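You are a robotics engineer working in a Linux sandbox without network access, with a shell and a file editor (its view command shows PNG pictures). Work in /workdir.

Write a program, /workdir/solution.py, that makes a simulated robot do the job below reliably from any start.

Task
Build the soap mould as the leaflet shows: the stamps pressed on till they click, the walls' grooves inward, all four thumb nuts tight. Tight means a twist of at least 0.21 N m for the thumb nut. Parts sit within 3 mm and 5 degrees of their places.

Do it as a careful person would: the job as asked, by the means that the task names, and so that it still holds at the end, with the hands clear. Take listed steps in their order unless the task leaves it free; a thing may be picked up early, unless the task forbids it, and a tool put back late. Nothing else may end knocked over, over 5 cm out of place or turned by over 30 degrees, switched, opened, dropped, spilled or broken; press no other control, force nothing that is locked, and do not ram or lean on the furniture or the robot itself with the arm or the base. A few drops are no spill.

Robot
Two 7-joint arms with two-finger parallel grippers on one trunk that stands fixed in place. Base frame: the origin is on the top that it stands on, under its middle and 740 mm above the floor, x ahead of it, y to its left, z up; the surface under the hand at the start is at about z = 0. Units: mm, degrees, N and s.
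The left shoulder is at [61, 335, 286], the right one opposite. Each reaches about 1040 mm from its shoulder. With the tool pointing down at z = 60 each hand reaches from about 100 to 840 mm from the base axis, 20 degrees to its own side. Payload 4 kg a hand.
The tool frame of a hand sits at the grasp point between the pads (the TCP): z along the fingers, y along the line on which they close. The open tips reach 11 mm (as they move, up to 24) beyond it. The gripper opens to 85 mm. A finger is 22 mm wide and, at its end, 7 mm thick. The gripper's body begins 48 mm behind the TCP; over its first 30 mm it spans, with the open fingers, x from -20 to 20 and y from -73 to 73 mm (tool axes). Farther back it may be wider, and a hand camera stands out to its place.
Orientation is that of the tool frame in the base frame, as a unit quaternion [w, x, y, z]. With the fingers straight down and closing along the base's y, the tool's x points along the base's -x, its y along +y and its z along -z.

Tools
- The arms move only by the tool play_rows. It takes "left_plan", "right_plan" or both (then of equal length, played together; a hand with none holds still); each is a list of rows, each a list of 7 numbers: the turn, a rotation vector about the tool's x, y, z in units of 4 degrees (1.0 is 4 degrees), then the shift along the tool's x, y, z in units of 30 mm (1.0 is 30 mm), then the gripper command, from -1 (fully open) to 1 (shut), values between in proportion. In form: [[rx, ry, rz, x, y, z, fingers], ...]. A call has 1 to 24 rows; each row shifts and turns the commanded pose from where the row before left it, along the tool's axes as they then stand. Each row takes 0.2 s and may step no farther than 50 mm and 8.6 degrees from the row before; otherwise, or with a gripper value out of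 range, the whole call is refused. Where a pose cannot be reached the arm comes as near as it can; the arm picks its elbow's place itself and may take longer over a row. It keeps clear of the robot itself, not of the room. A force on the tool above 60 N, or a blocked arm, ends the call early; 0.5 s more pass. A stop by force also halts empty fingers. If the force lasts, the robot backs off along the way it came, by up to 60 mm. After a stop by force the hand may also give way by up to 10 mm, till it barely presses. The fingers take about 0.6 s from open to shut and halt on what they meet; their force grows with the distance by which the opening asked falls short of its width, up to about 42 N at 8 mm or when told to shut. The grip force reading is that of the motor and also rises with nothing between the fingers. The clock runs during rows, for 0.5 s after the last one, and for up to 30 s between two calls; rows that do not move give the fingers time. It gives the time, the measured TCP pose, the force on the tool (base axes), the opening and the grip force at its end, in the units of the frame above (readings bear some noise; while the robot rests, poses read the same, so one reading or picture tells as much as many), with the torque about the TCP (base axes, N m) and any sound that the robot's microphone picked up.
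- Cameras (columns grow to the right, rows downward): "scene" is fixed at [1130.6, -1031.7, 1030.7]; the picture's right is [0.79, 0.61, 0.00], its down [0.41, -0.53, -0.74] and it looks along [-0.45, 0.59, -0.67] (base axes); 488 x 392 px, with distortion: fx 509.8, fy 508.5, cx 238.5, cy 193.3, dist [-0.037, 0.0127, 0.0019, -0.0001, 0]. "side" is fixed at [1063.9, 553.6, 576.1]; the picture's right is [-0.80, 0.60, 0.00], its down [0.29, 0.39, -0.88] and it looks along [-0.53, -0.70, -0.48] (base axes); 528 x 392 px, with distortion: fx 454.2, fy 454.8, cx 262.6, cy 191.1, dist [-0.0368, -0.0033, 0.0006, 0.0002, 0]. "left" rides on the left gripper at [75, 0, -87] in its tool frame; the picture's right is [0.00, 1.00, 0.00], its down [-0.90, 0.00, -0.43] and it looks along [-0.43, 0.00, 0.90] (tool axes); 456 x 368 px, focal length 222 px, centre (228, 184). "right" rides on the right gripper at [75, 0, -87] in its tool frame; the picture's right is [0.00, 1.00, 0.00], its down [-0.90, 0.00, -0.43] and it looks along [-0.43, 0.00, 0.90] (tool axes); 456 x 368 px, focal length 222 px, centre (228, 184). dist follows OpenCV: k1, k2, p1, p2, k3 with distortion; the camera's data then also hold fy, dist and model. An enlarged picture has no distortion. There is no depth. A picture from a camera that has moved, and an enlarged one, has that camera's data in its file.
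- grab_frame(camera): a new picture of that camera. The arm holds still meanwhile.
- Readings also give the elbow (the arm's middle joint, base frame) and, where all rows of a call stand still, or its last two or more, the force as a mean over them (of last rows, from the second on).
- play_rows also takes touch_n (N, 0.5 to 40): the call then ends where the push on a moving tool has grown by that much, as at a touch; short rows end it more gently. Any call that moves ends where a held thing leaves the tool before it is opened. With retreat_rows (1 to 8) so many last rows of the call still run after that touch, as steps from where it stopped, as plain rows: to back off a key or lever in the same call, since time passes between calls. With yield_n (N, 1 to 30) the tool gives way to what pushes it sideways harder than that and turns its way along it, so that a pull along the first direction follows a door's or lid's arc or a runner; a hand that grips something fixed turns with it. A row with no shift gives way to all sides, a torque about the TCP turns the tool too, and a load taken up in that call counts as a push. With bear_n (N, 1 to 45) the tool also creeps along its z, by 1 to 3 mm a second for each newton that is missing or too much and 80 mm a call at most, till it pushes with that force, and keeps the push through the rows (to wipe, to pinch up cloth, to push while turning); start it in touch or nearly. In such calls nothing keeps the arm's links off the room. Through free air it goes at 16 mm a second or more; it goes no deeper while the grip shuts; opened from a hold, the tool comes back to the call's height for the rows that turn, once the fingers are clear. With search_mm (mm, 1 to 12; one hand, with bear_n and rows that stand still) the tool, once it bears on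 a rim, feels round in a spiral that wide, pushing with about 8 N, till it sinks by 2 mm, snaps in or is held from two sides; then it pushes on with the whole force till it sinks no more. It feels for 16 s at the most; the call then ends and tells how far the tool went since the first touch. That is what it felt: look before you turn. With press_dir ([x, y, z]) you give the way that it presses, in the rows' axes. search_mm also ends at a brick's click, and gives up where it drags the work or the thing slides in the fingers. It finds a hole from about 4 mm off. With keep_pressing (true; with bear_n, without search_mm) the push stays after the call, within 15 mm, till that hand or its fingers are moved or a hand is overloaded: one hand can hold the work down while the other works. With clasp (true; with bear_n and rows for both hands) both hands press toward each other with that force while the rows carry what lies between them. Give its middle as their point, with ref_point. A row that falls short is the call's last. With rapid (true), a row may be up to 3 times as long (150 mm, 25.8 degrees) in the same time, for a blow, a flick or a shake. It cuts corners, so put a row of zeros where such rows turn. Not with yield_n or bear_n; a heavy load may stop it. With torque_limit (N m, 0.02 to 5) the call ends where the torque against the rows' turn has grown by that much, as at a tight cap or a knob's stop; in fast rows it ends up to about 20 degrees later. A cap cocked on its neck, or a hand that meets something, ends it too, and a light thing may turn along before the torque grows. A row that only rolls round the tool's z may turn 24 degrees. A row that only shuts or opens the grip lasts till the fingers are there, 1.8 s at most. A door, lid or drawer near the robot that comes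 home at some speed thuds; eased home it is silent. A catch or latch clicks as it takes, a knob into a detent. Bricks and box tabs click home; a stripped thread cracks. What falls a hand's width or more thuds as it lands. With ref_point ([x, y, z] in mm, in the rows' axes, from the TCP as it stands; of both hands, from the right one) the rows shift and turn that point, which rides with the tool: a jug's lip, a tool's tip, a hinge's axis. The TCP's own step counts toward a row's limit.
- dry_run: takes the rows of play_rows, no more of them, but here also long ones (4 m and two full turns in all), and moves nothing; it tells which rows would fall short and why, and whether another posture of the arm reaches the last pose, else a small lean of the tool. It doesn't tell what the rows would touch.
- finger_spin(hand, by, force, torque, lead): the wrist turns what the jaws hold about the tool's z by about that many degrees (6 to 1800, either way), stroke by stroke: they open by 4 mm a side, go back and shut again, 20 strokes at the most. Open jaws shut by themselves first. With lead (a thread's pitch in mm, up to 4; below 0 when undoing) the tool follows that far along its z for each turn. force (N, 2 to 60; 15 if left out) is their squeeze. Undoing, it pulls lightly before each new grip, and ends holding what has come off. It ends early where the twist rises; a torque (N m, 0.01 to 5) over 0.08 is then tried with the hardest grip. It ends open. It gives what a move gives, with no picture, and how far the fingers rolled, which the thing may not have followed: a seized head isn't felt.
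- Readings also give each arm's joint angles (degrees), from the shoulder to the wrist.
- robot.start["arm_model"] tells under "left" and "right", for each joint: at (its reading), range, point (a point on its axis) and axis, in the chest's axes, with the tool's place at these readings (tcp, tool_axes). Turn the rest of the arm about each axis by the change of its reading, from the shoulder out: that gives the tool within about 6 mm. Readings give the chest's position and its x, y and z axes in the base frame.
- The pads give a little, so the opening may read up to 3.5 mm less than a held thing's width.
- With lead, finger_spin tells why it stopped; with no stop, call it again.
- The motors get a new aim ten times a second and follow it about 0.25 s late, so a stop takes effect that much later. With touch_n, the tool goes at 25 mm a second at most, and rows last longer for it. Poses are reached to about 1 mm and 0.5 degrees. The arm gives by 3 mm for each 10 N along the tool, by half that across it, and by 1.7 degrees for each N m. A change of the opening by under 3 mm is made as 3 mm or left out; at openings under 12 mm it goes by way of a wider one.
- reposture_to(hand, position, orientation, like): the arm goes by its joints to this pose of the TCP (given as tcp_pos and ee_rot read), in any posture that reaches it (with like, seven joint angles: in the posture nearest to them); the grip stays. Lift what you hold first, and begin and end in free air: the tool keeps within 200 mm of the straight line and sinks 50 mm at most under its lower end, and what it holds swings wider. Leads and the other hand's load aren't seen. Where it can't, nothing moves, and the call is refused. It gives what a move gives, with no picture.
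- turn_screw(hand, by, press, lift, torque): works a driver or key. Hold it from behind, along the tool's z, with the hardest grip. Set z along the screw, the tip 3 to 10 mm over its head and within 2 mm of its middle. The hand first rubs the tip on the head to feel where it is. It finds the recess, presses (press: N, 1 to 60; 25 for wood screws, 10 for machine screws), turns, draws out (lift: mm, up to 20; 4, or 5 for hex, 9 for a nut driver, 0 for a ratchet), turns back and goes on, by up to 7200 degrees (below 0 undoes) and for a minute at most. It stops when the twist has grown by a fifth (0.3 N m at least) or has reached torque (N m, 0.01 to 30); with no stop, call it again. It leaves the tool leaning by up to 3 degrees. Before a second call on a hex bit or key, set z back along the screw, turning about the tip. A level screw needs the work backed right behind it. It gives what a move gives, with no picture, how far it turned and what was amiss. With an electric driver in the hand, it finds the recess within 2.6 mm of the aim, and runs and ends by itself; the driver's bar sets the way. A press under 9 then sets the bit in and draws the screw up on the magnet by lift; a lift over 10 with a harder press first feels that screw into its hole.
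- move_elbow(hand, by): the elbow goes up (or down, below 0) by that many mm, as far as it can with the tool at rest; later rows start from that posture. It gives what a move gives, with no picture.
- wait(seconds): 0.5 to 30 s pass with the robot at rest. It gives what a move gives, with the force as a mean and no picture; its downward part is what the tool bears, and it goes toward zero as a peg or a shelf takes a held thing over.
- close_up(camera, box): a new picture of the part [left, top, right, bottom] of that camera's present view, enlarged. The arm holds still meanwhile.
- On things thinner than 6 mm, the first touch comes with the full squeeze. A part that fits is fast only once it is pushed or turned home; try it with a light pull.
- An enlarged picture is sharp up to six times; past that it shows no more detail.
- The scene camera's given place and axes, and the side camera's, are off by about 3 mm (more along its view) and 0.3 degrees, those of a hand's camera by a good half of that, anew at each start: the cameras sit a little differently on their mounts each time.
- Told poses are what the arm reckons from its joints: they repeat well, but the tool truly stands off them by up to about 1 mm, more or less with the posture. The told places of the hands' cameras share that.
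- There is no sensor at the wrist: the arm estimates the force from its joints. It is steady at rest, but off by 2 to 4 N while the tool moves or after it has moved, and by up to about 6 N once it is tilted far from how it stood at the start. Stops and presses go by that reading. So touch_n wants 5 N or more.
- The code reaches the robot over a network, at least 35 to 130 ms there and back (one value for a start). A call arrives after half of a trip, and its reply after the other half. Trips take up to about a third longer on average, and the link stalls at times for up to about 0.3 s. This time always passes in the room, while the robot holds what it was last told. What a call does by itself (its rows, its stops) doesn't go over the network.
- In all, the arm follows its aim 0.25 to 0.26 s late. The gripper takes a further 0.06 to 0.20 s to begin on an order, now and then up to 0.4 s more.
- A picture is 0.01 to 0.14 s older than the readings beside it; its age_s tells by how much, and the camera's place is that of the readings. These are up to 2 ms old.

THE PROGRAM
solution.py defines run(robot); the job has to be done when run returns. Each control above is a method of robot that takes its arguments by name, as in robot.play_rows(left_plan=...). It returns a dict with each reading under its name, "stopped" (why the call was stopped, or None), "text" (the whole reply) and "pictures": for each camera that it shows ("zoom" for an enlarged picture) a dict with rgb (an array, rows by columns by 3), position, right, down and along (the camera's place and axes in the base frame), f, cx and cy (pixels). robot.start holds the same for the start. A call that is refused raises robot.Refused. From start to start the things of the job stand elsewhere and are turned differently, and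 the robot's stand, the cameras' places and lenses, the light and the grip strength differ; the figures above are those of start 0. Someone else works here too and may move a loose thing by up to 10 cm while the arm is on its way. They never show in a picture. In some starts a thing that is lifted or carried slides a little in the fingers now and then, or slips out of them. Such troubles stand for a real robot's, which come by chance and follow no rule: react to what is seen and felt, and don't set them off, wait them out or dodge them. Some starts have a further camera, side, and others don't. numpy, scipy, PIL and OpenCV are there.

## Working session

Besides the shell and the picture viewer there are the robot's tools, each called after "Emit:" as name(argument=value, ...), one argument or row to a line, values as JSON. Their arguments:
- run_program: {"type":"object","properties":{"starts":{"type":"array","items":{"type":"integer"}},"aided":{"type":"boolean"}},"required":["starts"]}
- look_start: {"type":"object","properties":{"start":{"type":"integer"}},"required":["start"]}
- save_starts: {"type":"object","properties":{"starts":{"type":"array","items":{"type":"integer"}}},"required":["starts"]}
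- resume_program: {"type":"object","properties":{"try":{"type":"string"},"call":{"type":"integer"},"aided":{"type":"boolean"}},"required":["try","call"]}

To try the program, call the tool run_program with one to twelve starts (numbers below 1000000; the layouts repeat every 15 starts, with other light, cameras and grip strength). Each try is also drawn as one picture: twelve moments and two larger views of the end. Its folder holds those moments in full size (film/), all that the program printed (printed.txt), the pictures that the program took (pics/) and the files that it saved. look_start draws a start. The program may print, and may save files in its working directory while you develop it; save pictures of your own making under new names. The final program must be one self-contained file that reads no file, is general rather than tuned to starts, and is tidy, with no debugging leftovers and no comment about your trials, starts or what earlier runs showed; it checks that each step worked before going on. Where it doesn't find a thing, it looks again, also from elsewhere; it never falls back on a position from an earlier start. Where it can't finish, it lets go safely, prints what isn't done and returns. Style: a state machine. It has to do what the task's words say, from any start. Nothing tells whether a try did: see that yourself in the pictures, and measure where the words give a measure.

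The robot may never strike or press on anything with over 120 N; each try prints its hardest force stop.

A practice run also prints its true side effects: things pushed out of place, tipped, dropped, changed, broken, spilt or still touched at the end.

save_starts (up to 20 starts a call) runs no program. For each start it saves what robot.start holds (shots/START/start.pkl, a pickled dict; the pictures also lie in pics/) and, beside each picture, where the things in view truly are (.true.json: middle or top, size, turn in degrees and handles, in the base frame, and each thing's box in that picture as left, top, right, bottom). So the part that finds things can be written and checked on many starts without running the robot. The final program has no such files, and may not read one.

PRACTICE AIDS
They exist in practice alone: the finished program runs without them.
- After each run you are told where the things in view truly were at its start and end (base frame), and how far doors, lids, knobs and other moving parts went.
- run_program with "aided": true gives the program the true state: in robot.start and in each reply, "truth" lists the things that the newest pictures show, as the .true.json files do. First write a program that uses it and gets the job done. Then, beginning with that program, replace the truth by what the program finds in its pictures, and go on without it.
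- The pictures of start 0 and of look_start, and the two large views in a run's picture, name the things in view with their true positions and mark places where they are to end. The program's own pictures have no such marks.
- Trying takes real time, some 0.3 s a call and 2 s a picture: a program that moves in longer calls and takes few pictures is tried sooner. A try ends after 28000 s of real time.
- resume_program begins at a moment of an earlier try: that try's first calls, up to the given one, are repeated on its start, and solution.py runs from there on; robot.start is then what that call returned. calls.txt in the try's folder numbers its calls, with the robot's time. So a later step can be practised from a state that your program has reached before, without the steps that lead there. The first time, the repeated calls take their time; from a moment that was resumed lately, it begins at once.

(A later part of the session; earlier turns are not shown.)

Emit:
run_program(
  starts=[60,61,63,65,66,67,68,69,70,71,72,73],
)

```text
start 60: the program ran to its end; ended at 2322 s after 892 calls; force stops 0; side effects: none; picture: runs/024_start60/film.png
truly, at the start (base frame, mm): soap mould base middle [432.0, -137.0, 60.0], turned 81.0 degrees; long mould wall middle [335.0, -512.0, 37.0], turned 6.0 degrees; short mould wall middle [399.0, -367.0, 37.0], turned 171.0 degrees; long mould wall middle [349.0, -408.0, 37.0], turned -7.0 degrees; short mould wall middle [408.0, -312.0, 37.0], turned 171.0 degrees; long divider middle [460.0, 30.0, 35.0], turned 171.0 degrees; cross divider middle [466.0, 70.0, 35.0], turned 171.0 degrees; clamp bar middle [479.0, 159.0, 30.0], turned 171.0 degrees; cross divider middle [472.0, 109.0, 35.0],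 turned 171.0 degrees; clamp bar middle [489.0, 222.0, 30.0], turned 171.0 degrees; lavender soap stamp middle [502.0, -554.0, 13.0], turned 168.0 degrees; mint soap stamp middle [665.0, -99.0, 15.0], turned -166.0 degrees; honey soap stamp middle [641.0, -267.0, 15.0], turned -93.0 degrees; honey soap stamp middle [591.0, 52.0, 20.0], turned 46.0 degrees; mint soap stamp middle [632.0, -333.0, 14.0], turned -111.0 degrees; lavender soap stamp middle [573.0, -543.0, 20.0], turned 53.0 degrees
truly, at the end (base frame, mm): soap mould base middle [433.0, -137.0, 60.0], turned 81.0 degrees; long mould wall middle [518.0, -150.0, 54.0], turned 81.0 degrees; short mould wall middle [446.0, -49.0, 55.0], turned 171.0 degrees; long mould wall middle [347.0, -124.0, 54.0], turned -99.0 degrees; short mould wall middle [419.0, -224.0, 55.0], turned -9.0 degrees; long divider middle [432.0, -137.0, 53.0], turned -99.0 degrees; cross divider middle [428.0, -164.0, 53.0], turned 172.0 degrees; clamp bar middle [416.0, -243.0, 83.0], turned 171.0 degrees; cross divider middle [436.0, -109.0, 53.0], turned -8.0 degrees; clamp bar middle [451.0, -30.0, 83.0], turned 171.0 degrees; lavender soap stamp middle [463.0, -198.0, 38.0], turned 137.0 degrees; mint soap stamp middle [395.0, -131.0, 38.0], turned -38.0 degrees; honey soap stamp middle [386.0, -186.0, 38.0], turned -83.0 degrees; honey soap stamp middle [480.0, -88.0, 38.0], turned 82.0 degrees; mint soap stamp middle [472.0, -143.0, 38.0], turned -8.0 degrees; lavender soap stamp middle [403.0, -76.0, 38.0], turned 142.0 degrees
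The mould is built.
home 19 setbacks 0 real 6800

start 61: the program ran to its end; ended at 2467 s after 964 calls; force stops 0; side effects: none; picture: runs/024_start61/film.png
truly, at the start (base frame, mm): soap mould base middle [492.0, 32.0, 60.0], turned 100.0 degrees; long mould wall middle [610.0, -403.0, 11.0], turned -171.0 degrees; short mould wall middle [556.0, -250.0, 37.0], turned -172.0 degrees; long mould wall middle [637.0, -286.0, 37.0], turned 12.0 degrees; short mould wall middle [525.0, -141.0, 37.0], turned -170.0 degrees; long divider middle [465.0, 200.0, 35.0], turned -170.0 degrees; cross divider middle [458.0, 239.0, 35.0], turned -170.0 degrees; clamp bar middle [442.0, 328.0, 30.0], turned -170.0 degrees; cross divider middle [451.0, 279.0, 35.0], turned -170.0 degrees; clamp bar middle [431.0, 391.0, 30.0], turned -170.0 degrees; lavender soap stamp middle [649.0, -140.0, 20.0], turned 104.0 degrees; mint soap stamp middle [707.0, -133.0, 20.0], turned 100.0 degrees; honey soap stamp middle [639.0, -2.0, 20.0], turned 100.0 degrees; honey soap stamp middle [715.0, 9.0, 20.0], turned -168.0 degrees; mint soap stamp middle [714.0, -73.0, 20.0], turned -19.0 degrees; lavender soap stamp middle [696.0, -212.0, 20.0], turned 17.0 degrees
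truly, at the end (base frame, mm): soap mould base middle [493.0, 32.0, 60.0], turned 100.0 degrees; long mould wall middle [407.0, 16.0, 54.0], turned -80.0 degrees; short mould wall middle [507.0, -55.0, 55.0], turned 10.0 degrees; long mould wall middle [577.0, 47.0, 54.0], turned 100.0 degrees; short mould wall middle [476.0, 118.0, 55.0], turned -170.0 degrees; long divider middle [493.0, 31.0, 53.0], turned -80.0 degrees; cross divider middle [498.0, 3.0, 53.0], turned 10.0 degrees; clamp bar middle [473.0, 138.0, 83.0], turned 10.0 degrees; cross divider middle [487.0, 59.0, 53.0], turned 10.0 degrees; clamp bar middle [511.0, -75.0, 83.0], turned -170.0 degrees; lavender soap stamp middle [541.0, -16.0, 38.0], turned 88.0 degrees; mint soap stamp middle [531.0, 39.0, 38.0], turned 135.0 degrees; honey soap stamp middle [521.0, 94.0, 38.0], turned 113.0 degrees; honey soap stamp middle [464.0, -30.0, 38.0], turned 172.0 degrees; mint soap stamp middle [454.0, 26.0, 38.0], turned 137.0 degrees; lavender soap stamp middle [444.0, 81.0, 38.0], turned 170.0 degrees
Setback 405 the short wall left the fingers
Setback 553 the cross divider left the fingers
The mould is built.
home 19 setbacks 2 real 7107

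start 63: the program ran to its end; ended at 2176 s after 834 calls; force stops 0; side effects: none; picture: runs/024_start63/film.png
truly, at the start (base frame, mm): soap mould base middle [483.0, -17.0, 60.0], turned 96.0 degrees; long mould wall middle [475.0, -425.0, 34.0], turned -20.0 degrees; short mould wall middle [509.0, -248.0, 37.0], turned -174.0 degrees; long mould wall middle [423.0, -293.0, 37.0], turned -171.0 degrees; short mould wall middle [503.0, -192.0, 37.0], turned -174.0 degrees; long divider middle [467.0, 152.0, 35.0], turned -174.0 degrees; cross divider middle [463.0, 192.0, 35.0], turned -174.0 degrees; clamp bar middle [454.0, 281.0, 30.0], turned -174.0 degrees; cross divider middle [459.0, 232.0, 35.0], turned -174.0 degrees; clamp bar middle [447.0, 345.0, 30.0], turned -174.0 degrees; lavender soap stamp middle [724.0, -334.0, 20.0], turned 9.0 degrees; mint soap stamp middle [612.0, 96.0, 20.0], turned 29.0 degrees; honey soap stamp middle [674.0, 48.0, 20.0], turned 83.0 degrees; honey soap stamp middle [661.0, -51.0, 20.0], turned -93.0 degrees; mint soap stamp middle [645.0, -156.0, 20.0], turned 16.0 degrees; lavender soap stamp middle [605.0, -302.0, 20.0], turned 119.0 degrees
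truly, at the end (base frame, mm): soap mould base middle [484.0, -17.0, 60.0], turned 96.0 degrees; long mould wall middle [570.0, -8.0, 54.0], turned 96.0 degrees; short mould wall middle [492.0, -105.0, 55.0], turned 6.0 degrees; long mould wall middle [397.0, -27.0, 54.0], turned -84.0 degrees; short mould wall middle [474.0, 71.0, 55.0], turned -174.0 degrees; long divider middle [483.0, -17.0, 53.0], turned 96.0 degrees; cross divider middle [485.0, -45.0, 53.0], turned -174.0 degrees; clamp bar middle [472.0, 90.0, 83.0], turned 6.0 degrees; cross divider middle [480.0, 10.0, 53.0], turned 6.0 degrees; clamp bar middle [494.0, -125.0, 83.0], turned -174.0 degrees; lavender soap stamp middle [528.0, -69.0, 38.0], turned 5.0 degrees; mint soap stamp middle [445.0, -21.0, 38.0], turned -7.0 degrees; honey soap stamp middle [451.0, -77.0, 38.0], turned 62.0 degrees; honey soap stamp middle [517.0, 42.0, 38.0], turned -98.0 degrees; mint soap stamp middle [522.0, -13.0, 38.0], turned 155.0 degrees; lavender soap stamp middle [439.0, 34.0, 38.0], turned 100.0 degrees
The mould is built.
home 19 setbacks 0 real 6649

start 65: the program ran to its end; ended at 2162 s after 847 calls; force stops 0; side effects: none; picture: runs/024_start65/film.png
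truly, at the start (base frame, mm): soap mould base middle [469.0, 17.0, 60.0], turned 85.0 degrees; long mould wall middle [377.0, -363.0, 37.0], turned 8.0 degrees; short mould wall middle [398.0, -233.0, 37.0], turned 177.0 degrees; long mould wall middle [458.0, -279.0, 37.0], turned 175.0 degrees; short mould wall middle [454.0, -159.0, 37.0], turned 175.0 degrees; long divider middle [487.0, 186.0, 35.0], turned 175.0 degrees; cross divider middle [491.0, 226.0, 35.0], turned 175.0 degrees; clamp bar middle [500.0, 315.0, 30.0], turned 175.0 degrees; cross divider middle [495.0, 265.0, 35.0], turned 175.0 degrees; clamp bar middle [506.0, 379.0, 30.0], turned 175.0 degrees; lavender soap stamp middle [629.0, -402.0, 13.0], turned -61.0 degrees; mint soap stamp middle [625.0, -171.0, 20.0], turned -173.0 degrees; honey soap stamp middle [700.0, 79.0, 15.0], turned -128.0 degrees; honey soap stamp middle [719.0, 220.0, 13.0], turned -46.0 degrees; mint soap stamp middle [681.0, -282.0, 6.0], turned -20.0 degrees; lavender soap stamp middle [681.0, -138.0, 14.0], turned -132.0 degrees
truly, at the end (base frame, mm): soap mould base middle [470.0, 17.0, 60.0], turned 85.0 degrees; long mould wall middle [555.0, 9.0, 54.0], turned 85.0 degrees; short mould wall middle [461.0, -71.0, 55.0], turned -6.0 degrees; long mould wall middle [383.0, 26.0, 54.0], turned -95.0 degrees; short mould wall middle [477.0, 105.0, 55.0], turned 175.0 degrees; long divider middle [469.0, 17.0, 53.0], turned 85.0 degrees; cross divider middle [471.0, 45.0, 53.0], turned 175.0 degrees; clamp bar middle [479.0, 125.0, 83.0], turned 174.0 degrees; cross divider middle [467.0, -11.0, 53.0], turned 174.0 degrees; clamp bar middle [460.0, -91.0, 83.0], turned 174.0 degrees; lavender soap stamp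 middle [436.0, 77.0, 38.0], turned 99.0 degrees; mint soap stamp middle [509.0, 13.0, 38.0], turned 178.0 degrees; honey soap stamp middle [426.0, -35.0, 38.0], turned 115.0 degrees; honey soap stamp middle [514.0, 69.0, 38.0], turned -161.0 degrees; mint soap stamp middle [431.0, 21.0, 38.0], turned 42.0 degrees; lavender soap stamp middle [503.0, -42.0, 38.0], turned -125.0 degrees
The mould is built.
home 19 setbacks 0 real 6293

start 66: the program ran to its end; ended at 2365 s after 943 calls; force stops 0; side effects: none; picture: runs/024_start66/film.png
truly, at the start (base frame, mm): soap mould base middle [483.0, -39.0, 60.0], turned 105.0 degrees; long mould wall middle [570.0, -400.0, 37.0], turned -171.0 degrees; short mould wall middle [544.0, -263.0, 37.0], turned -165.0 degrees; long mould wall middle [575.0, -320.0, 37.0], turned -165.0 degrees; short mould wall middle [530.0, -208.0, 37.0], turned -165.0 degrees; long divider middle [442.0, 126.0, 35.0], turned -165.0 degrees; cross divider middle [431.0, 165.0, 35.0], turned -165.0 degrees; clamp bar middle [408.0, 252.0, 30.0], turned -165.0 degrees; cross divider middle [421.0, 204.0, 35.0], turned -165.0 degrees; clamp bar middle [392.0, 314.0, 30.0], turned -165.0 degrees; lavender soap stamp middle [772.0, -358.0, 20.0], turned -9.0 degrees; mint soap stamp middle [722.0, -170.0, 20.0], turned -17.0 degrees; honey soap stamp middle [721.0, -60.0, 15.0], turned 94.0 degrees; honey soap stamp middle [641.0, 251.0, 14.0], turned 172.0 degrees; mint soap stamp middle [658.0, -146.0, 20.0], turned 132.0 degrees; lavender soap stamp middle [773.0, -229.0, 6.0], turned -173.0 degrees
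truly, at the end (base frame, mm): soap mould base middle [484.0, -38.0, 60.0], turned 105.0 degrees; long mould wall middle [400.0, -59.0, 54.0], turned -76.0 degrees; short mould wall middle [462.0, 48.0, 55.0], turned -165.0 degrees; long mould wall middle [567.0, -15.0, 54.0], turned 105.0 degrees; short mould wall middle [506.0, -123.0, 55.0], turned 15.0 degrees; long divider middle [483.0, -37.0, 53.0], turned 104.0 degrees; cross divider middle [490.0, -64.0, 53.0], turned 15.0 degrees; clamp bar middle [510.0, -142.0, 83.0], turned 15.0 degrees; cross divider middle [476.0, -11.0, 53.0], turned 15.0 degrees; clamp bar middle [456.0, 67.0, 83.0], turned 15.0 degrees; lavender soap stamp middle [432.0, 7.0, 38.0], turned 90.0 degrees; mint soap stamp middle [521.0, -28.0, 38.0], turned -105.0 degrees; honey soap stamp middle [507.0, 26.0, 38.0], turned -165.0 degrees; honey soap stamp middle [460.0, -102.0, 38.0], turned 104.0 degrees; mint soap stamp middle [446.0, -47.0, 38.0], turned -102.0 degrees; lavender soap stamp middle [535.0, -82.0, 38.0], turned -155.0 degrees
Setback 237 no honey stamp is in sight
Setback 775 the thumb nut left the fingers
The mould is built.
home 19 setbacks 2 real 6803

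start 67: the program ran to its end; ended at 2134 s after 836 calls; force stops 0; side effects: none; picture: runs/024_start67/film.png
truly, at the start (base frame, mm): soap mould base middle [448.0, -34.0, 60.0], turned 78.0 degrees; long mould wall middle [393.0, -436.0, 35.0], turned -157.0 degrees; short mould wall middle [402.0, -262.0, 37.0], turned 168.0 degrees; long mould wall middle [404.0, -327.0, 37.0], turned 168.0 degrees; short mould wall middle [414.0, -207.0, 37.0], turned 168.0 degrees; long divider middle [484.0, 132.0, 35.0], turned 168.0 degrees; cross divider middle [492.0, 171.0, 35.0], turned 168.0 degrees; clamp bar middle [510.0, 259.0, 30.0], turned 168.0 degrees; cross divider middle [500.0, 210.0, 35.0], turned 168.0 degrees; clamp bar middle [523.0, 322.0, 30.0], turned 168.0 degrees; lavender soap stamp middle [601.0, -396.0, 15.0], turned -163.0 degrees; mint soap stamp middle [599.0, -185.0, 20.0], turned -43.0 degrees; honey soap stamp middle [602.0, 113.0, 20.0], turned -19.0 degrees; honey soap stamp middle [617.0, -130.0, 20.0], turned -110.0 degrees; mint soap stamp middle [649.0, -215.0, 6.0], turned -103.0 degrees; lavender soap stamp middle [676.0, -39.0, 14.0], turned 43.0 degrees
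truly, at the end (base frame, mm): soap mould base middle [449.0, -34.0, 60.0], turned 78.0 degrees; long mould wall middle [364.0, -18.0, 54.0], turned -102.0 degrees; short mould wall middle [431.0, -122.0, 55.0], turned -12.0 degrees; long mould wall middle [533.0, -53.0, 54.0], turned 78.0 degrees; short mould wall middle [467.0, 51.0, 55.0], turned 169.0 degrees; long divider middle [448.0, -35.0, 53.0], turned 78.0 degrees; cross divider middle [442.0, -63.0, 53.0], turned -12.0 degrees; clamp bar middle [471.0, 71.0, 83.0], turned 169.0 degrees; cross divider middle [454.0, -8.0, 53.0], turned 168.0 degrees; clamp bar middle [426.0, -140.0, 83.0], turned 168.0 degrees; lavender soap stamp middle [422.0, 28.0, 38.0], turned -39.0 degrees; mint soap stamp middle [410.0, -27.0, 38.0], turned 85.0 degrees; honey soap stamp middle [498.0, 12.0, 38.0], turned 126.0 degrees; honey soap stamp middle [399.0, -81.0, 38.0], turned -154.0 degrees; mint soap stamp middle [487.0, -42.0, 38.0], turned -43.0 degrees; lavender soap stamp middle [475.0, -97.0, 38.0], turned 20.0 degrees
The mould is built.
home 19 setbacks 0 real 6648

start 68: the program ran to its end; ended at 2364 s after 938 calls; force stops 0; side effects: none; picture: runs/024_start68/film.png
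truly, at the start (base frame, mm): soap mould base middle [369.0, -7.0, 60.0], turned 135.0 degrees; long mould wall middle [674.0, -291.0, 20.0], turned 65.0 degrees; short mould wall middle [533.0, -170.0, 37.0], turned -135.0 degrees; long mould wall middle [589.0, -205.0, 37.0], turned -135.0 degrees; short mould wall middle [543.0, -110.0, 37.0], turned -135.0 degrees; long divider middle [250.0, 115.0, 35.0], turned -135.0 degrees; cross divider middle [222.0, 143.0, 35.0], turned -135.0 degrees; clamp bar middle [159.0, 207.0, 30.0], turned -135.0 degrees; cross divider middle [194.0, 172.0, 35.0], turned -135.0 degrees; clamp bar middle [114.0, 253.0, 30.0], turned -135.0 degrees; lavender soap stamp middle [730.0, -113.0, 20.0], turned 135.0 degrees; mint soap stamp middle [627.0, 9.0, 20.0], turned -89.0 degrees; honey soap stamp middle [630.0, -86.0, 20.0], turned 53.0 degrees; honey soap stamp middle [282.0, 245.0, 20.0], turned 171.0 degrees; mint soap stamp middle [591.0, 71.0, 20.0], turned -80.0 degrees; lavender soap stamp middle [743.0, -59.0, 13.0], turned -172.0 degrees
truly, at the end (base frame, mm): soap mould base middle [370.0, -6.0, 60.0], turned 135.0 degrees; long mould wall middle [432.0, 53.0, 54.0], turned 135.0 degrees; short mould wall middle [307.0, 56.0, 55.0], turned -136.0 degrees; long mould wall middle [308.0, -68.0, 54.0], turned -45.0 degrees; short mould wall middle [431.0, -71.0, 55.0], turned 45.0 degrees; long divider middle [370.0, -8.0, 53.0], turned 134.0 degrees; cross divider middle [350.0, 12.0, 53.0], turned -136.0 degrees; clamp bar middle [294.0, 70.0, 83.0], turned 44.0 degrees; cross divider middle [389.0, -28.0, 53.0], turned -135.0 degrees; clamp bar middle [446.0, -84.0, 83.0], turned 45.0 degrees; lavender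 soap stamp middle [437.0, -19.0, 38.0], turned -156.0 degrees; mint soap stamp middle [342.0, -34.0, 38.0], turned -76.0 degrees; honey soap stamp middle [382.0, -74.0, 38.0], turned 145.0 degrees; honey soap stamp middle [359.0, 61.0, 38.0], turned -169.0 degrees; mint soap stamp middle [398.0, 21.0, 38.0], turned -161.0 degrees; lavender soap stamp middle [303.0, 6.0, 38.0], turned -63.0 degrees
Setback 354 the long wall left the fingers
The mould is built.
home 19 setbacks 1 real 7097

start 69: the program ran to its end; ended at 2480 s after 968 calls; force stops 0; side effects: none; picture: runs/024_start69/film.png
truly, at the start (base frame, mm): soap mould base middle [413.0, -35.0, 60.0], turned 140.0 degrees; long mould wall middle [700.0, -250.0, 37.0], turned -130.0 degrees; short mould wall middle [594.0, -181.0, 37.0], turned -130.0 degrees; long mould wall middle [609.0, -269.0, 37.0], turned 41.0 degrees; short mould wall middle [807.0, -223.0, 6.0], turned -130.0 degrees; long divider middle [284.0, 75.0, 35.0], turned -130.0 degrees; cross divider middle [253.0, 100.0, 35.0], turned -130.0 degrees; clamp bar middle [183.0, 157.0, 30.0], turned -130.0 degrees; cross divider middle [222.0, 125.0, 35.0], turned -130.0 degrees; clamp bar middle [134.0, 198.0, 30.0], turned -130.0 degrees; lavender soap stamp middle [817.0, -77.0, 14.0], turned 176.0 degrees; mint soap stamp middle [599.0, 50.0, 20.0], turned -122.0 degrees; honey soap stamp middle [563.0, 171.0, 6.0], turned -164.0 degrees; honey soap stamp middle [394.0, 272.0, 15.0], turned -42.0 degrees; mint soap stamp middle [667.0, -91.0, 20.0], turned 123.0 degrees; lavender soap stamp middle [708.0, -22.0, 20.0], turned -125.0 degrees
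truly, at the end (base frame, mm): soap mould base middle [415.0, -37.0, 60.0], turned 140.0 degrees; long mould wall middle [360.0, -103.0, 54.0], turned -40.0 degrees; short mould wall middle [347.0, 20.0, 55.0], turned -130.0 degrees; long mould wall middle [471.0, 30.0, 54.0], turned 140.0 degrees; short mould wall middle [483.0, -94.0, 55.0], turned 50.0 degrees; long divider middle [415.0, -37.0, 53.0], turned -40.0 degrees; cross divider middle [393.0, -18.0, 53.0], turned -130.0 degrees; clamp bar middle [332.0, 32.0, 83.0], turned -130.0 degrees; cross divider middle [437.0, -55.0, 53.0], turned 50.0 degrees; clamp bar middle [498.0, -105.0, 83.0], turned 50.0 degrees; lavender soap stamp middle [347.0, -31.0, 38.0], turned 47.0 degrees; mint soap stamp middle [390.0, -67.0, 38.0], turned -66.0 degrees; honey soap stamp middle [397.0, 29.0, 38.0], turned -5.0 degrees; honey soap stamp middle [433.0, -102.0, 38.0], turned -146.0 degrees; mint soap stamp middle [440.0, -6.0, 38.0], turned -79.0 degrees; lavender soap stamp middle [483.0, -42.0, 38.0], turned 143.0 degrees
Setback 252 no honey stamp is in sight
Setback 390 the long wall left the fingers
The mould is built.
home 19 setbacks 2 real 7434

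start 70: the program ran to its end; ended at 2268 s after 877 calls; force stops 0; side effects: none; picture: runs/024_start70/film.png
truly, at the start (base frame, mm): soap mould base middle [432.0, -39.0, 60.0], turned 76.0 degrees; long mould wall middle [331.0, -469.0, 11.0], turned 160.0 degrees; short mould wall middle [379.0, -264.0, 37.0], turned 166.0 degrees; long mould wall middle [378.0, -330.0, 37.0], turned 166.0 degrees; short mould wall middle [392.0, -210.0, 37.0], turned 166.0 degrees; long divider middle [475.0, 126.0, 35.0], turned 166.0 degrees; cross divider middle [485.0, 165.0, 35.0], turned 166.0 degrees; clamp bar middle [506.0, 252.0, 30.0], turned 166.0 degrees; cross divider middle [494.0, 204.0, 35.0], turned 166.0 degrees; clamp bar middle [521.0, 314.0, 30.0], turned 166.0 degrees; lavender soap stamp middle [621.0, -225.0, 14.0], turned 91.0 degrees; mint soap stamp middle [603.0, -288.0, 14.0], turned -93.0 degrees; honey soap stamp middle [541.0, -285.0, 20.0], turned 38.0 degrees; honey soap stamp middle [625.0, -73.0, 20.0], turned 33.0 degrees; mint soap stamp middle [586.0, -351.0, 15.0], turned 42.0 degrees; lavender soap stamp middle [582.0, -158.0, 20.0], turned 34.0 degrees
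truly, at the end (base frame, mm): soap mould base middle [434.0, -37.0, 60.0], turned 76.0 degrees; long mould wall middle [519.0, -57.0, 54.0], turned 76.0 degrees; short mould wall middle [456.0, 48.0, 55.0], turned 166.0 degrees; long mould wall middle [350.0, -16.0, 54.0], turned -104.0 degrees; short mould wall middle [414.0, -122.0, 55.0], turned -14.0 degrees; long divider middle [436.0, -37.0, 53.0], turned 76.0 degrees; cross divider middle [429.0, -64.0, 53.0], turned 166.0 degrees; clamp bar middle [460.0, 68.0, 83.0], turned 166.0 degrees; cross divider middle [443.0, -10.0, 53.0], turned 166.0 degrees; clamp bar middle [410.0, -142.0, 83.0], turned 166.0 degrees; lavender soap stamp middle [410.0, 26.0, 38.0], turned -144.0 degrees; mint soap stamp middle [472.0, -46.0, 38.0], turned 33.0 degrees; honey soap stamp middle [485.0, 8.0, 38.0], turned -47.0 degrees; honey soap stamp middle [383.0, -82.0, 38.0], turned 31.0 degrees; mint soap stamp middle [396.0, -28.0, 38.0], turned 167.0 degrees; lavender soap stamp middle [459.0, -101.0, 38.0], turned 2.0 degrees
The mould is built.
home 19 setbacks 0 real 6901

start 71: the program ran to its end; ended at 2415 s after 940 calls; force stops 0; side effects: none; picture: runs/024_start71/film.png
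truly, at the start (base frame, mm): soap mould base middle [456.0, -16.0, 60.0], turned 105.0 degrees; long mould wall middle [493.0, -401.0, 37.0], turned 21.0 degrees; short mould wall middle [517.0, -240.0, 37.0], turned -165.0 degrees; long mould wall middle [547.0, -298.0, 37.0], turned -165.0 degrees; short mould wall middle [503.0, -186.0, 37.0], turned -165.0 degrees; long divider middle [415.0, 149.0, 35.0], turned -165.0 degrees; cross divider middle [405.0, 187.0, 35.0], turned -165.0 degrees; clamp bar middle [382.0, 274.0, 30.0], turned -165.0 degrees; cross divider middle [394.0, 226.0, 35.0], turned -165.0 degrees; clamp bar middle [365.0, 336.0, 30.0], turned -165.0 degrees; lavender soap stamp middle [771.0, -348.0, 14.0], turned 130.0 degrees; mint soap stamp middle [723.0, -289.0, 20.0], turned 33.0 degrees; honey soap stamp middle [675.0, 95.0, 6.0], turned -116.0 degrees; honey soap stamp middle [681.0, 41.0, 6.0], turned -92.0 degrees; mint soap stamp middle [671.0, -38.0, 20.0], turned -124.0 degrees; lavender soap stamp middle [623.0, -79.0, 20.0], turned 141.0 degrees
truly, at the end (base frame, mm): soap mould base middle [457.0, -16.0, 60.0], turned 105.0 degrees; long mould wall middle [541.0, 6.0, 54.0], turned 105.0 degrees; short mould wall middle [480.0, -102.0, 55.0], turned 15.0 degrees; long mould wall middle [373.0, -39.0, 54.0], turned -75.0 degrees; short mould wall middle [434.0, 68.0, 55.0], turned -165.0 degrees; long divider middle [457.0, -17.0, 53.0], turned -75.0 degrees; cross divider middle [449.0, 10.0, 53.0], turned -165.0 degrees; clamp bar middle [430.0, 88.0, 83.0], turned 15.0 degrees; cross divider middle [464.0, -44.0, 53.0], turned -165.0 degrees; clamp bar middle [484.0, -121.0, 83.0], turned -165.0 degrees; lavender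 soap stamp middle [509.0, -60.0, 38.0], turned 64.0 degrees; mint soap stamp middle [495.0, -6.0, 38.0], turned 154.0 degrees; honey soap stamp middle [434.0, -80.0, 38.0], turned -166.0 degrees; honey soap stamp middle [480.0, 48.0, 38.0], turned -162.0 degrees; mint soap stamp middle [419.0, -26.0, 38.0], turned -177.0 degrees; lavender soap stamp middle [405.0, 28.0, 38.0], turned 160.0 degrees
Setback 105 the lavender stamp is not where it was
The mould is built.
home 19 setbacks 1 real 7044

start 72: the program ran to its end; ended at 2216 s after 837 calls; force stops 0; side effects: none; picture: runs/024_start72/film.png
truly, at the start (base frame, mm): soap mould base middle [469.0, -34.0, 60.0], turned 89.0 degrees; long mould wall middle [477.0, -392.0, 37.0], turned 179.0 degrees; short mould wall middle [693.0, -244.0, 23.0], turned -87.0 degrees; long mould wall middle [468.0, -344.0, 37.0], turned -2.0 degrees; short mould wall middle [466.0, -210.0, 37.0], turned 179.0 degrees; long divider middle [475.0, 136.0, 35.0], turned 179.0 degrees; cross divider middle [476.0, 176.0, 35.0], turned 179.0 degrees; clamp bar middle [478.0, 266.0, 30.0], turned 179.0 degrees; cross divider middle [477.0, 216.0, 35.0], turned 179.0 degrees; clamp bar middle [480.0, 330.0, 30.0], turned 179.0 degrees; lavender soap stamp middle [501.0, -434.0, 14.0], turned -111.0 degrees; mint soap stamp middle [532.0, -270.0, 20.0], turned 154.0 degrees; honey soap stamp middle [694.0, -105.0, 14.0], turned 48.0 degrees; honey soap stamp middle [701.0, 142.0, 13.0], turned 101.0 degrees; mint soap stamp middle [640.0, 26.0, 20.0], turned 108.0 degrees; lavender soap stamp middle [657.0, -391.0, 20.0], turned 74.0 degrees
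truly, at the end (base frame, mm): soap mould base middle [470.0, -33.0, 60.0], turned 88.0 degrees; long mould wall middle [384.0, -30.0, 54.0], turned -92.0 degrees; short mould wall middle [473.0, 56.0, 55.0], turned 179.0 degrees; long mould wall middle [557.0, -35.0, 54.0], turned 89.0 degrees; short mould wall middle [469.0, -120.0, 55.0], turned -2.0 degrees; long divider middle [470.0, -32.0, 53.0], turned 89.0 degrees; cross divider middle [470.0, -60.0, 53.0], turned -2.0 degrees; clamp bar middle [473.0, 75.0, 83.0], turned 179.0 degrees; cross divider middle [471.0, -5.0, 53.0], turned -1.0 degrees; clamp bar middle [467.0, -141.0, 83.0], turned 178.0 degrees; lavender soap stamp middle [508.0, -90.0, 38.0], turned -122.0 degrees; mint soap stamp middle [509.0, -34.0, 38.0], turned -170.0 degrees; honey soap stamp middle [511.0, 22.0, 38.0], turned 164.0 degrees; honey soap stamp middle [430.0, -88.0, 38.0], turned -1.0 degrees; mint soap stamp middle [431.0, -32.0, 38.0], turned 40.0 degrees; lavender soap stamp middle [433.0, 24.0, 38.0], turned 146.0 degrees
The mould is built.
home 19 setbacks 0 real 6640

start 73: the program ran to its end; ended at 2306 s after 939 calls; force stops 0; side effects: none; picture: runs/024_start73/film.png
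truly, at the start (base frame, mm): soap mould base middle [472.0, 55.0, 60.0], turned 84.0 degrees; long mould wall middle [470.0, -389.0, 11.0], turned 173.0 degrees; short mould wall middle [452.0, -176.0, 37.0], turned 174.0 degrees; long mould wall middle [460.0, -241.0, 37.0], turned 174.0 degrees; short mould wall middle [457.0, -121.0, 37.0], turned 174.0 degrees; long divider middle [491.0, 224.0, 35.0], turned 174.0 degrees; cross divider middle [495.0, 263.0, 35.0], turned 174.0 degrees; clamp bar middle [504.0, 353.0, 30.0], turned 174.0 degrees; cross divider middle [499.0, 303.0, 35.0], turned 174.0 degrees; clamp bar middle [510.0, 417.0, 30.0], turned 174.0 degrees; lavender soap stamp middle [680.0, -232.0, 6.0], turned -111.0 degrees; mint soap stamp middle [633.0, -63.0, 20.0], turned -43.0 degrees; honey soap stamp middle [667.0, -337.0, 6.0], turned 110.0 degrees; honey soap stamp middle [744.0, 228.0, 6.0], turned -109.0 degrees; mint soap stamp middle [572.0, -211.0, 20.0], turned 68.0 degrees; lavender soap stamp middle [608.0, -151.0, 20.0], turned -101.0 degrees
truly, at the end (base frame, mm): soap mould base middle [474.0, 56.0, 60.0], turned 84.0 degrees; long mould wall middle [561.0, 48.0, 54.0], turned 84.0 degrees; short mould wall middle [466.0, -32.0, 55.0], turned -6.0 degrees; long mould wall middle [388.0, 65.0, 54.0], turned -96.0 degrees; short mould wall middle [484.0, 144.0, 55.0], turned 174.0 degrees; long divider middle [475.0, 56.0, 53.0], turned 84.0 degrees; cross divider middle [472.0, 28.0, 53.0], turned 174.0 degrees; clamp bar middle [485.0, 165.0, 83.0], turned 174.0 degrees; cross divider middle [478.0, 84.0, 53.0], turned 174.0 degrees; clamp bar middle [464.0, -51.0, 83.0], turned 174.0 degrees; lavender soap stamp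 middle [507.0, -3.0, 38.0], turned -29.0 degrees; mint soap stamp middle [513.0, 52.0, 38.0], turned -54.0 degrees; honey soap stamp middle [518.0, 108.0, 38.0], turned 168.0 degrees; honey soap stamp middle [430.0, 4.0, 38.0], turned -53.0 degrees; mint soap stamp middle [435.0, 60.0, 38.0], turned -133.0 degrees; lavender soap stamp middle [441.0, 116.0, 38.0], turned 34.0 degrees
The mould is built.
home 19 setbacks 0 real 6813
```

```bash
cd /workdir; ls runs | tail -30; wc -l src/*.py; cat build.sh
```

```text
022_start38
022_start39
022_start40
022_start41
022_start42
022_start44
023_start46
023_start47
023_start49
023_start50
023_start51
023_start53
023_start54
023_start55
023_start56
023_start57
023_start58
023_start59
024_start60
024_start61
024_start63
024_start65
024_start66
024_start67
024_start68
024_start69
024_start70
024_start71
024_start72
024_start73
    15 src/00_head.py
   111 src/10_geometry.py
   194 src/20_arm.py
   147 src/30_picture.py
   207 src/40_shapes.py
    57 src/45_kinds.py
   124 src/50_fitting.py
    90 src/52_scene.py
   416 src/55_finding.py
    83 src/60_grasps.py
   179 src/70_worker.py
   165 src/80_planning.py
   479 src/90_job.py
  2267 total
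#!/bin/bash
cd /workdir; cat src/[0-9]*.py "$@" > solution.py; python3 -m py_compile solution.py
```

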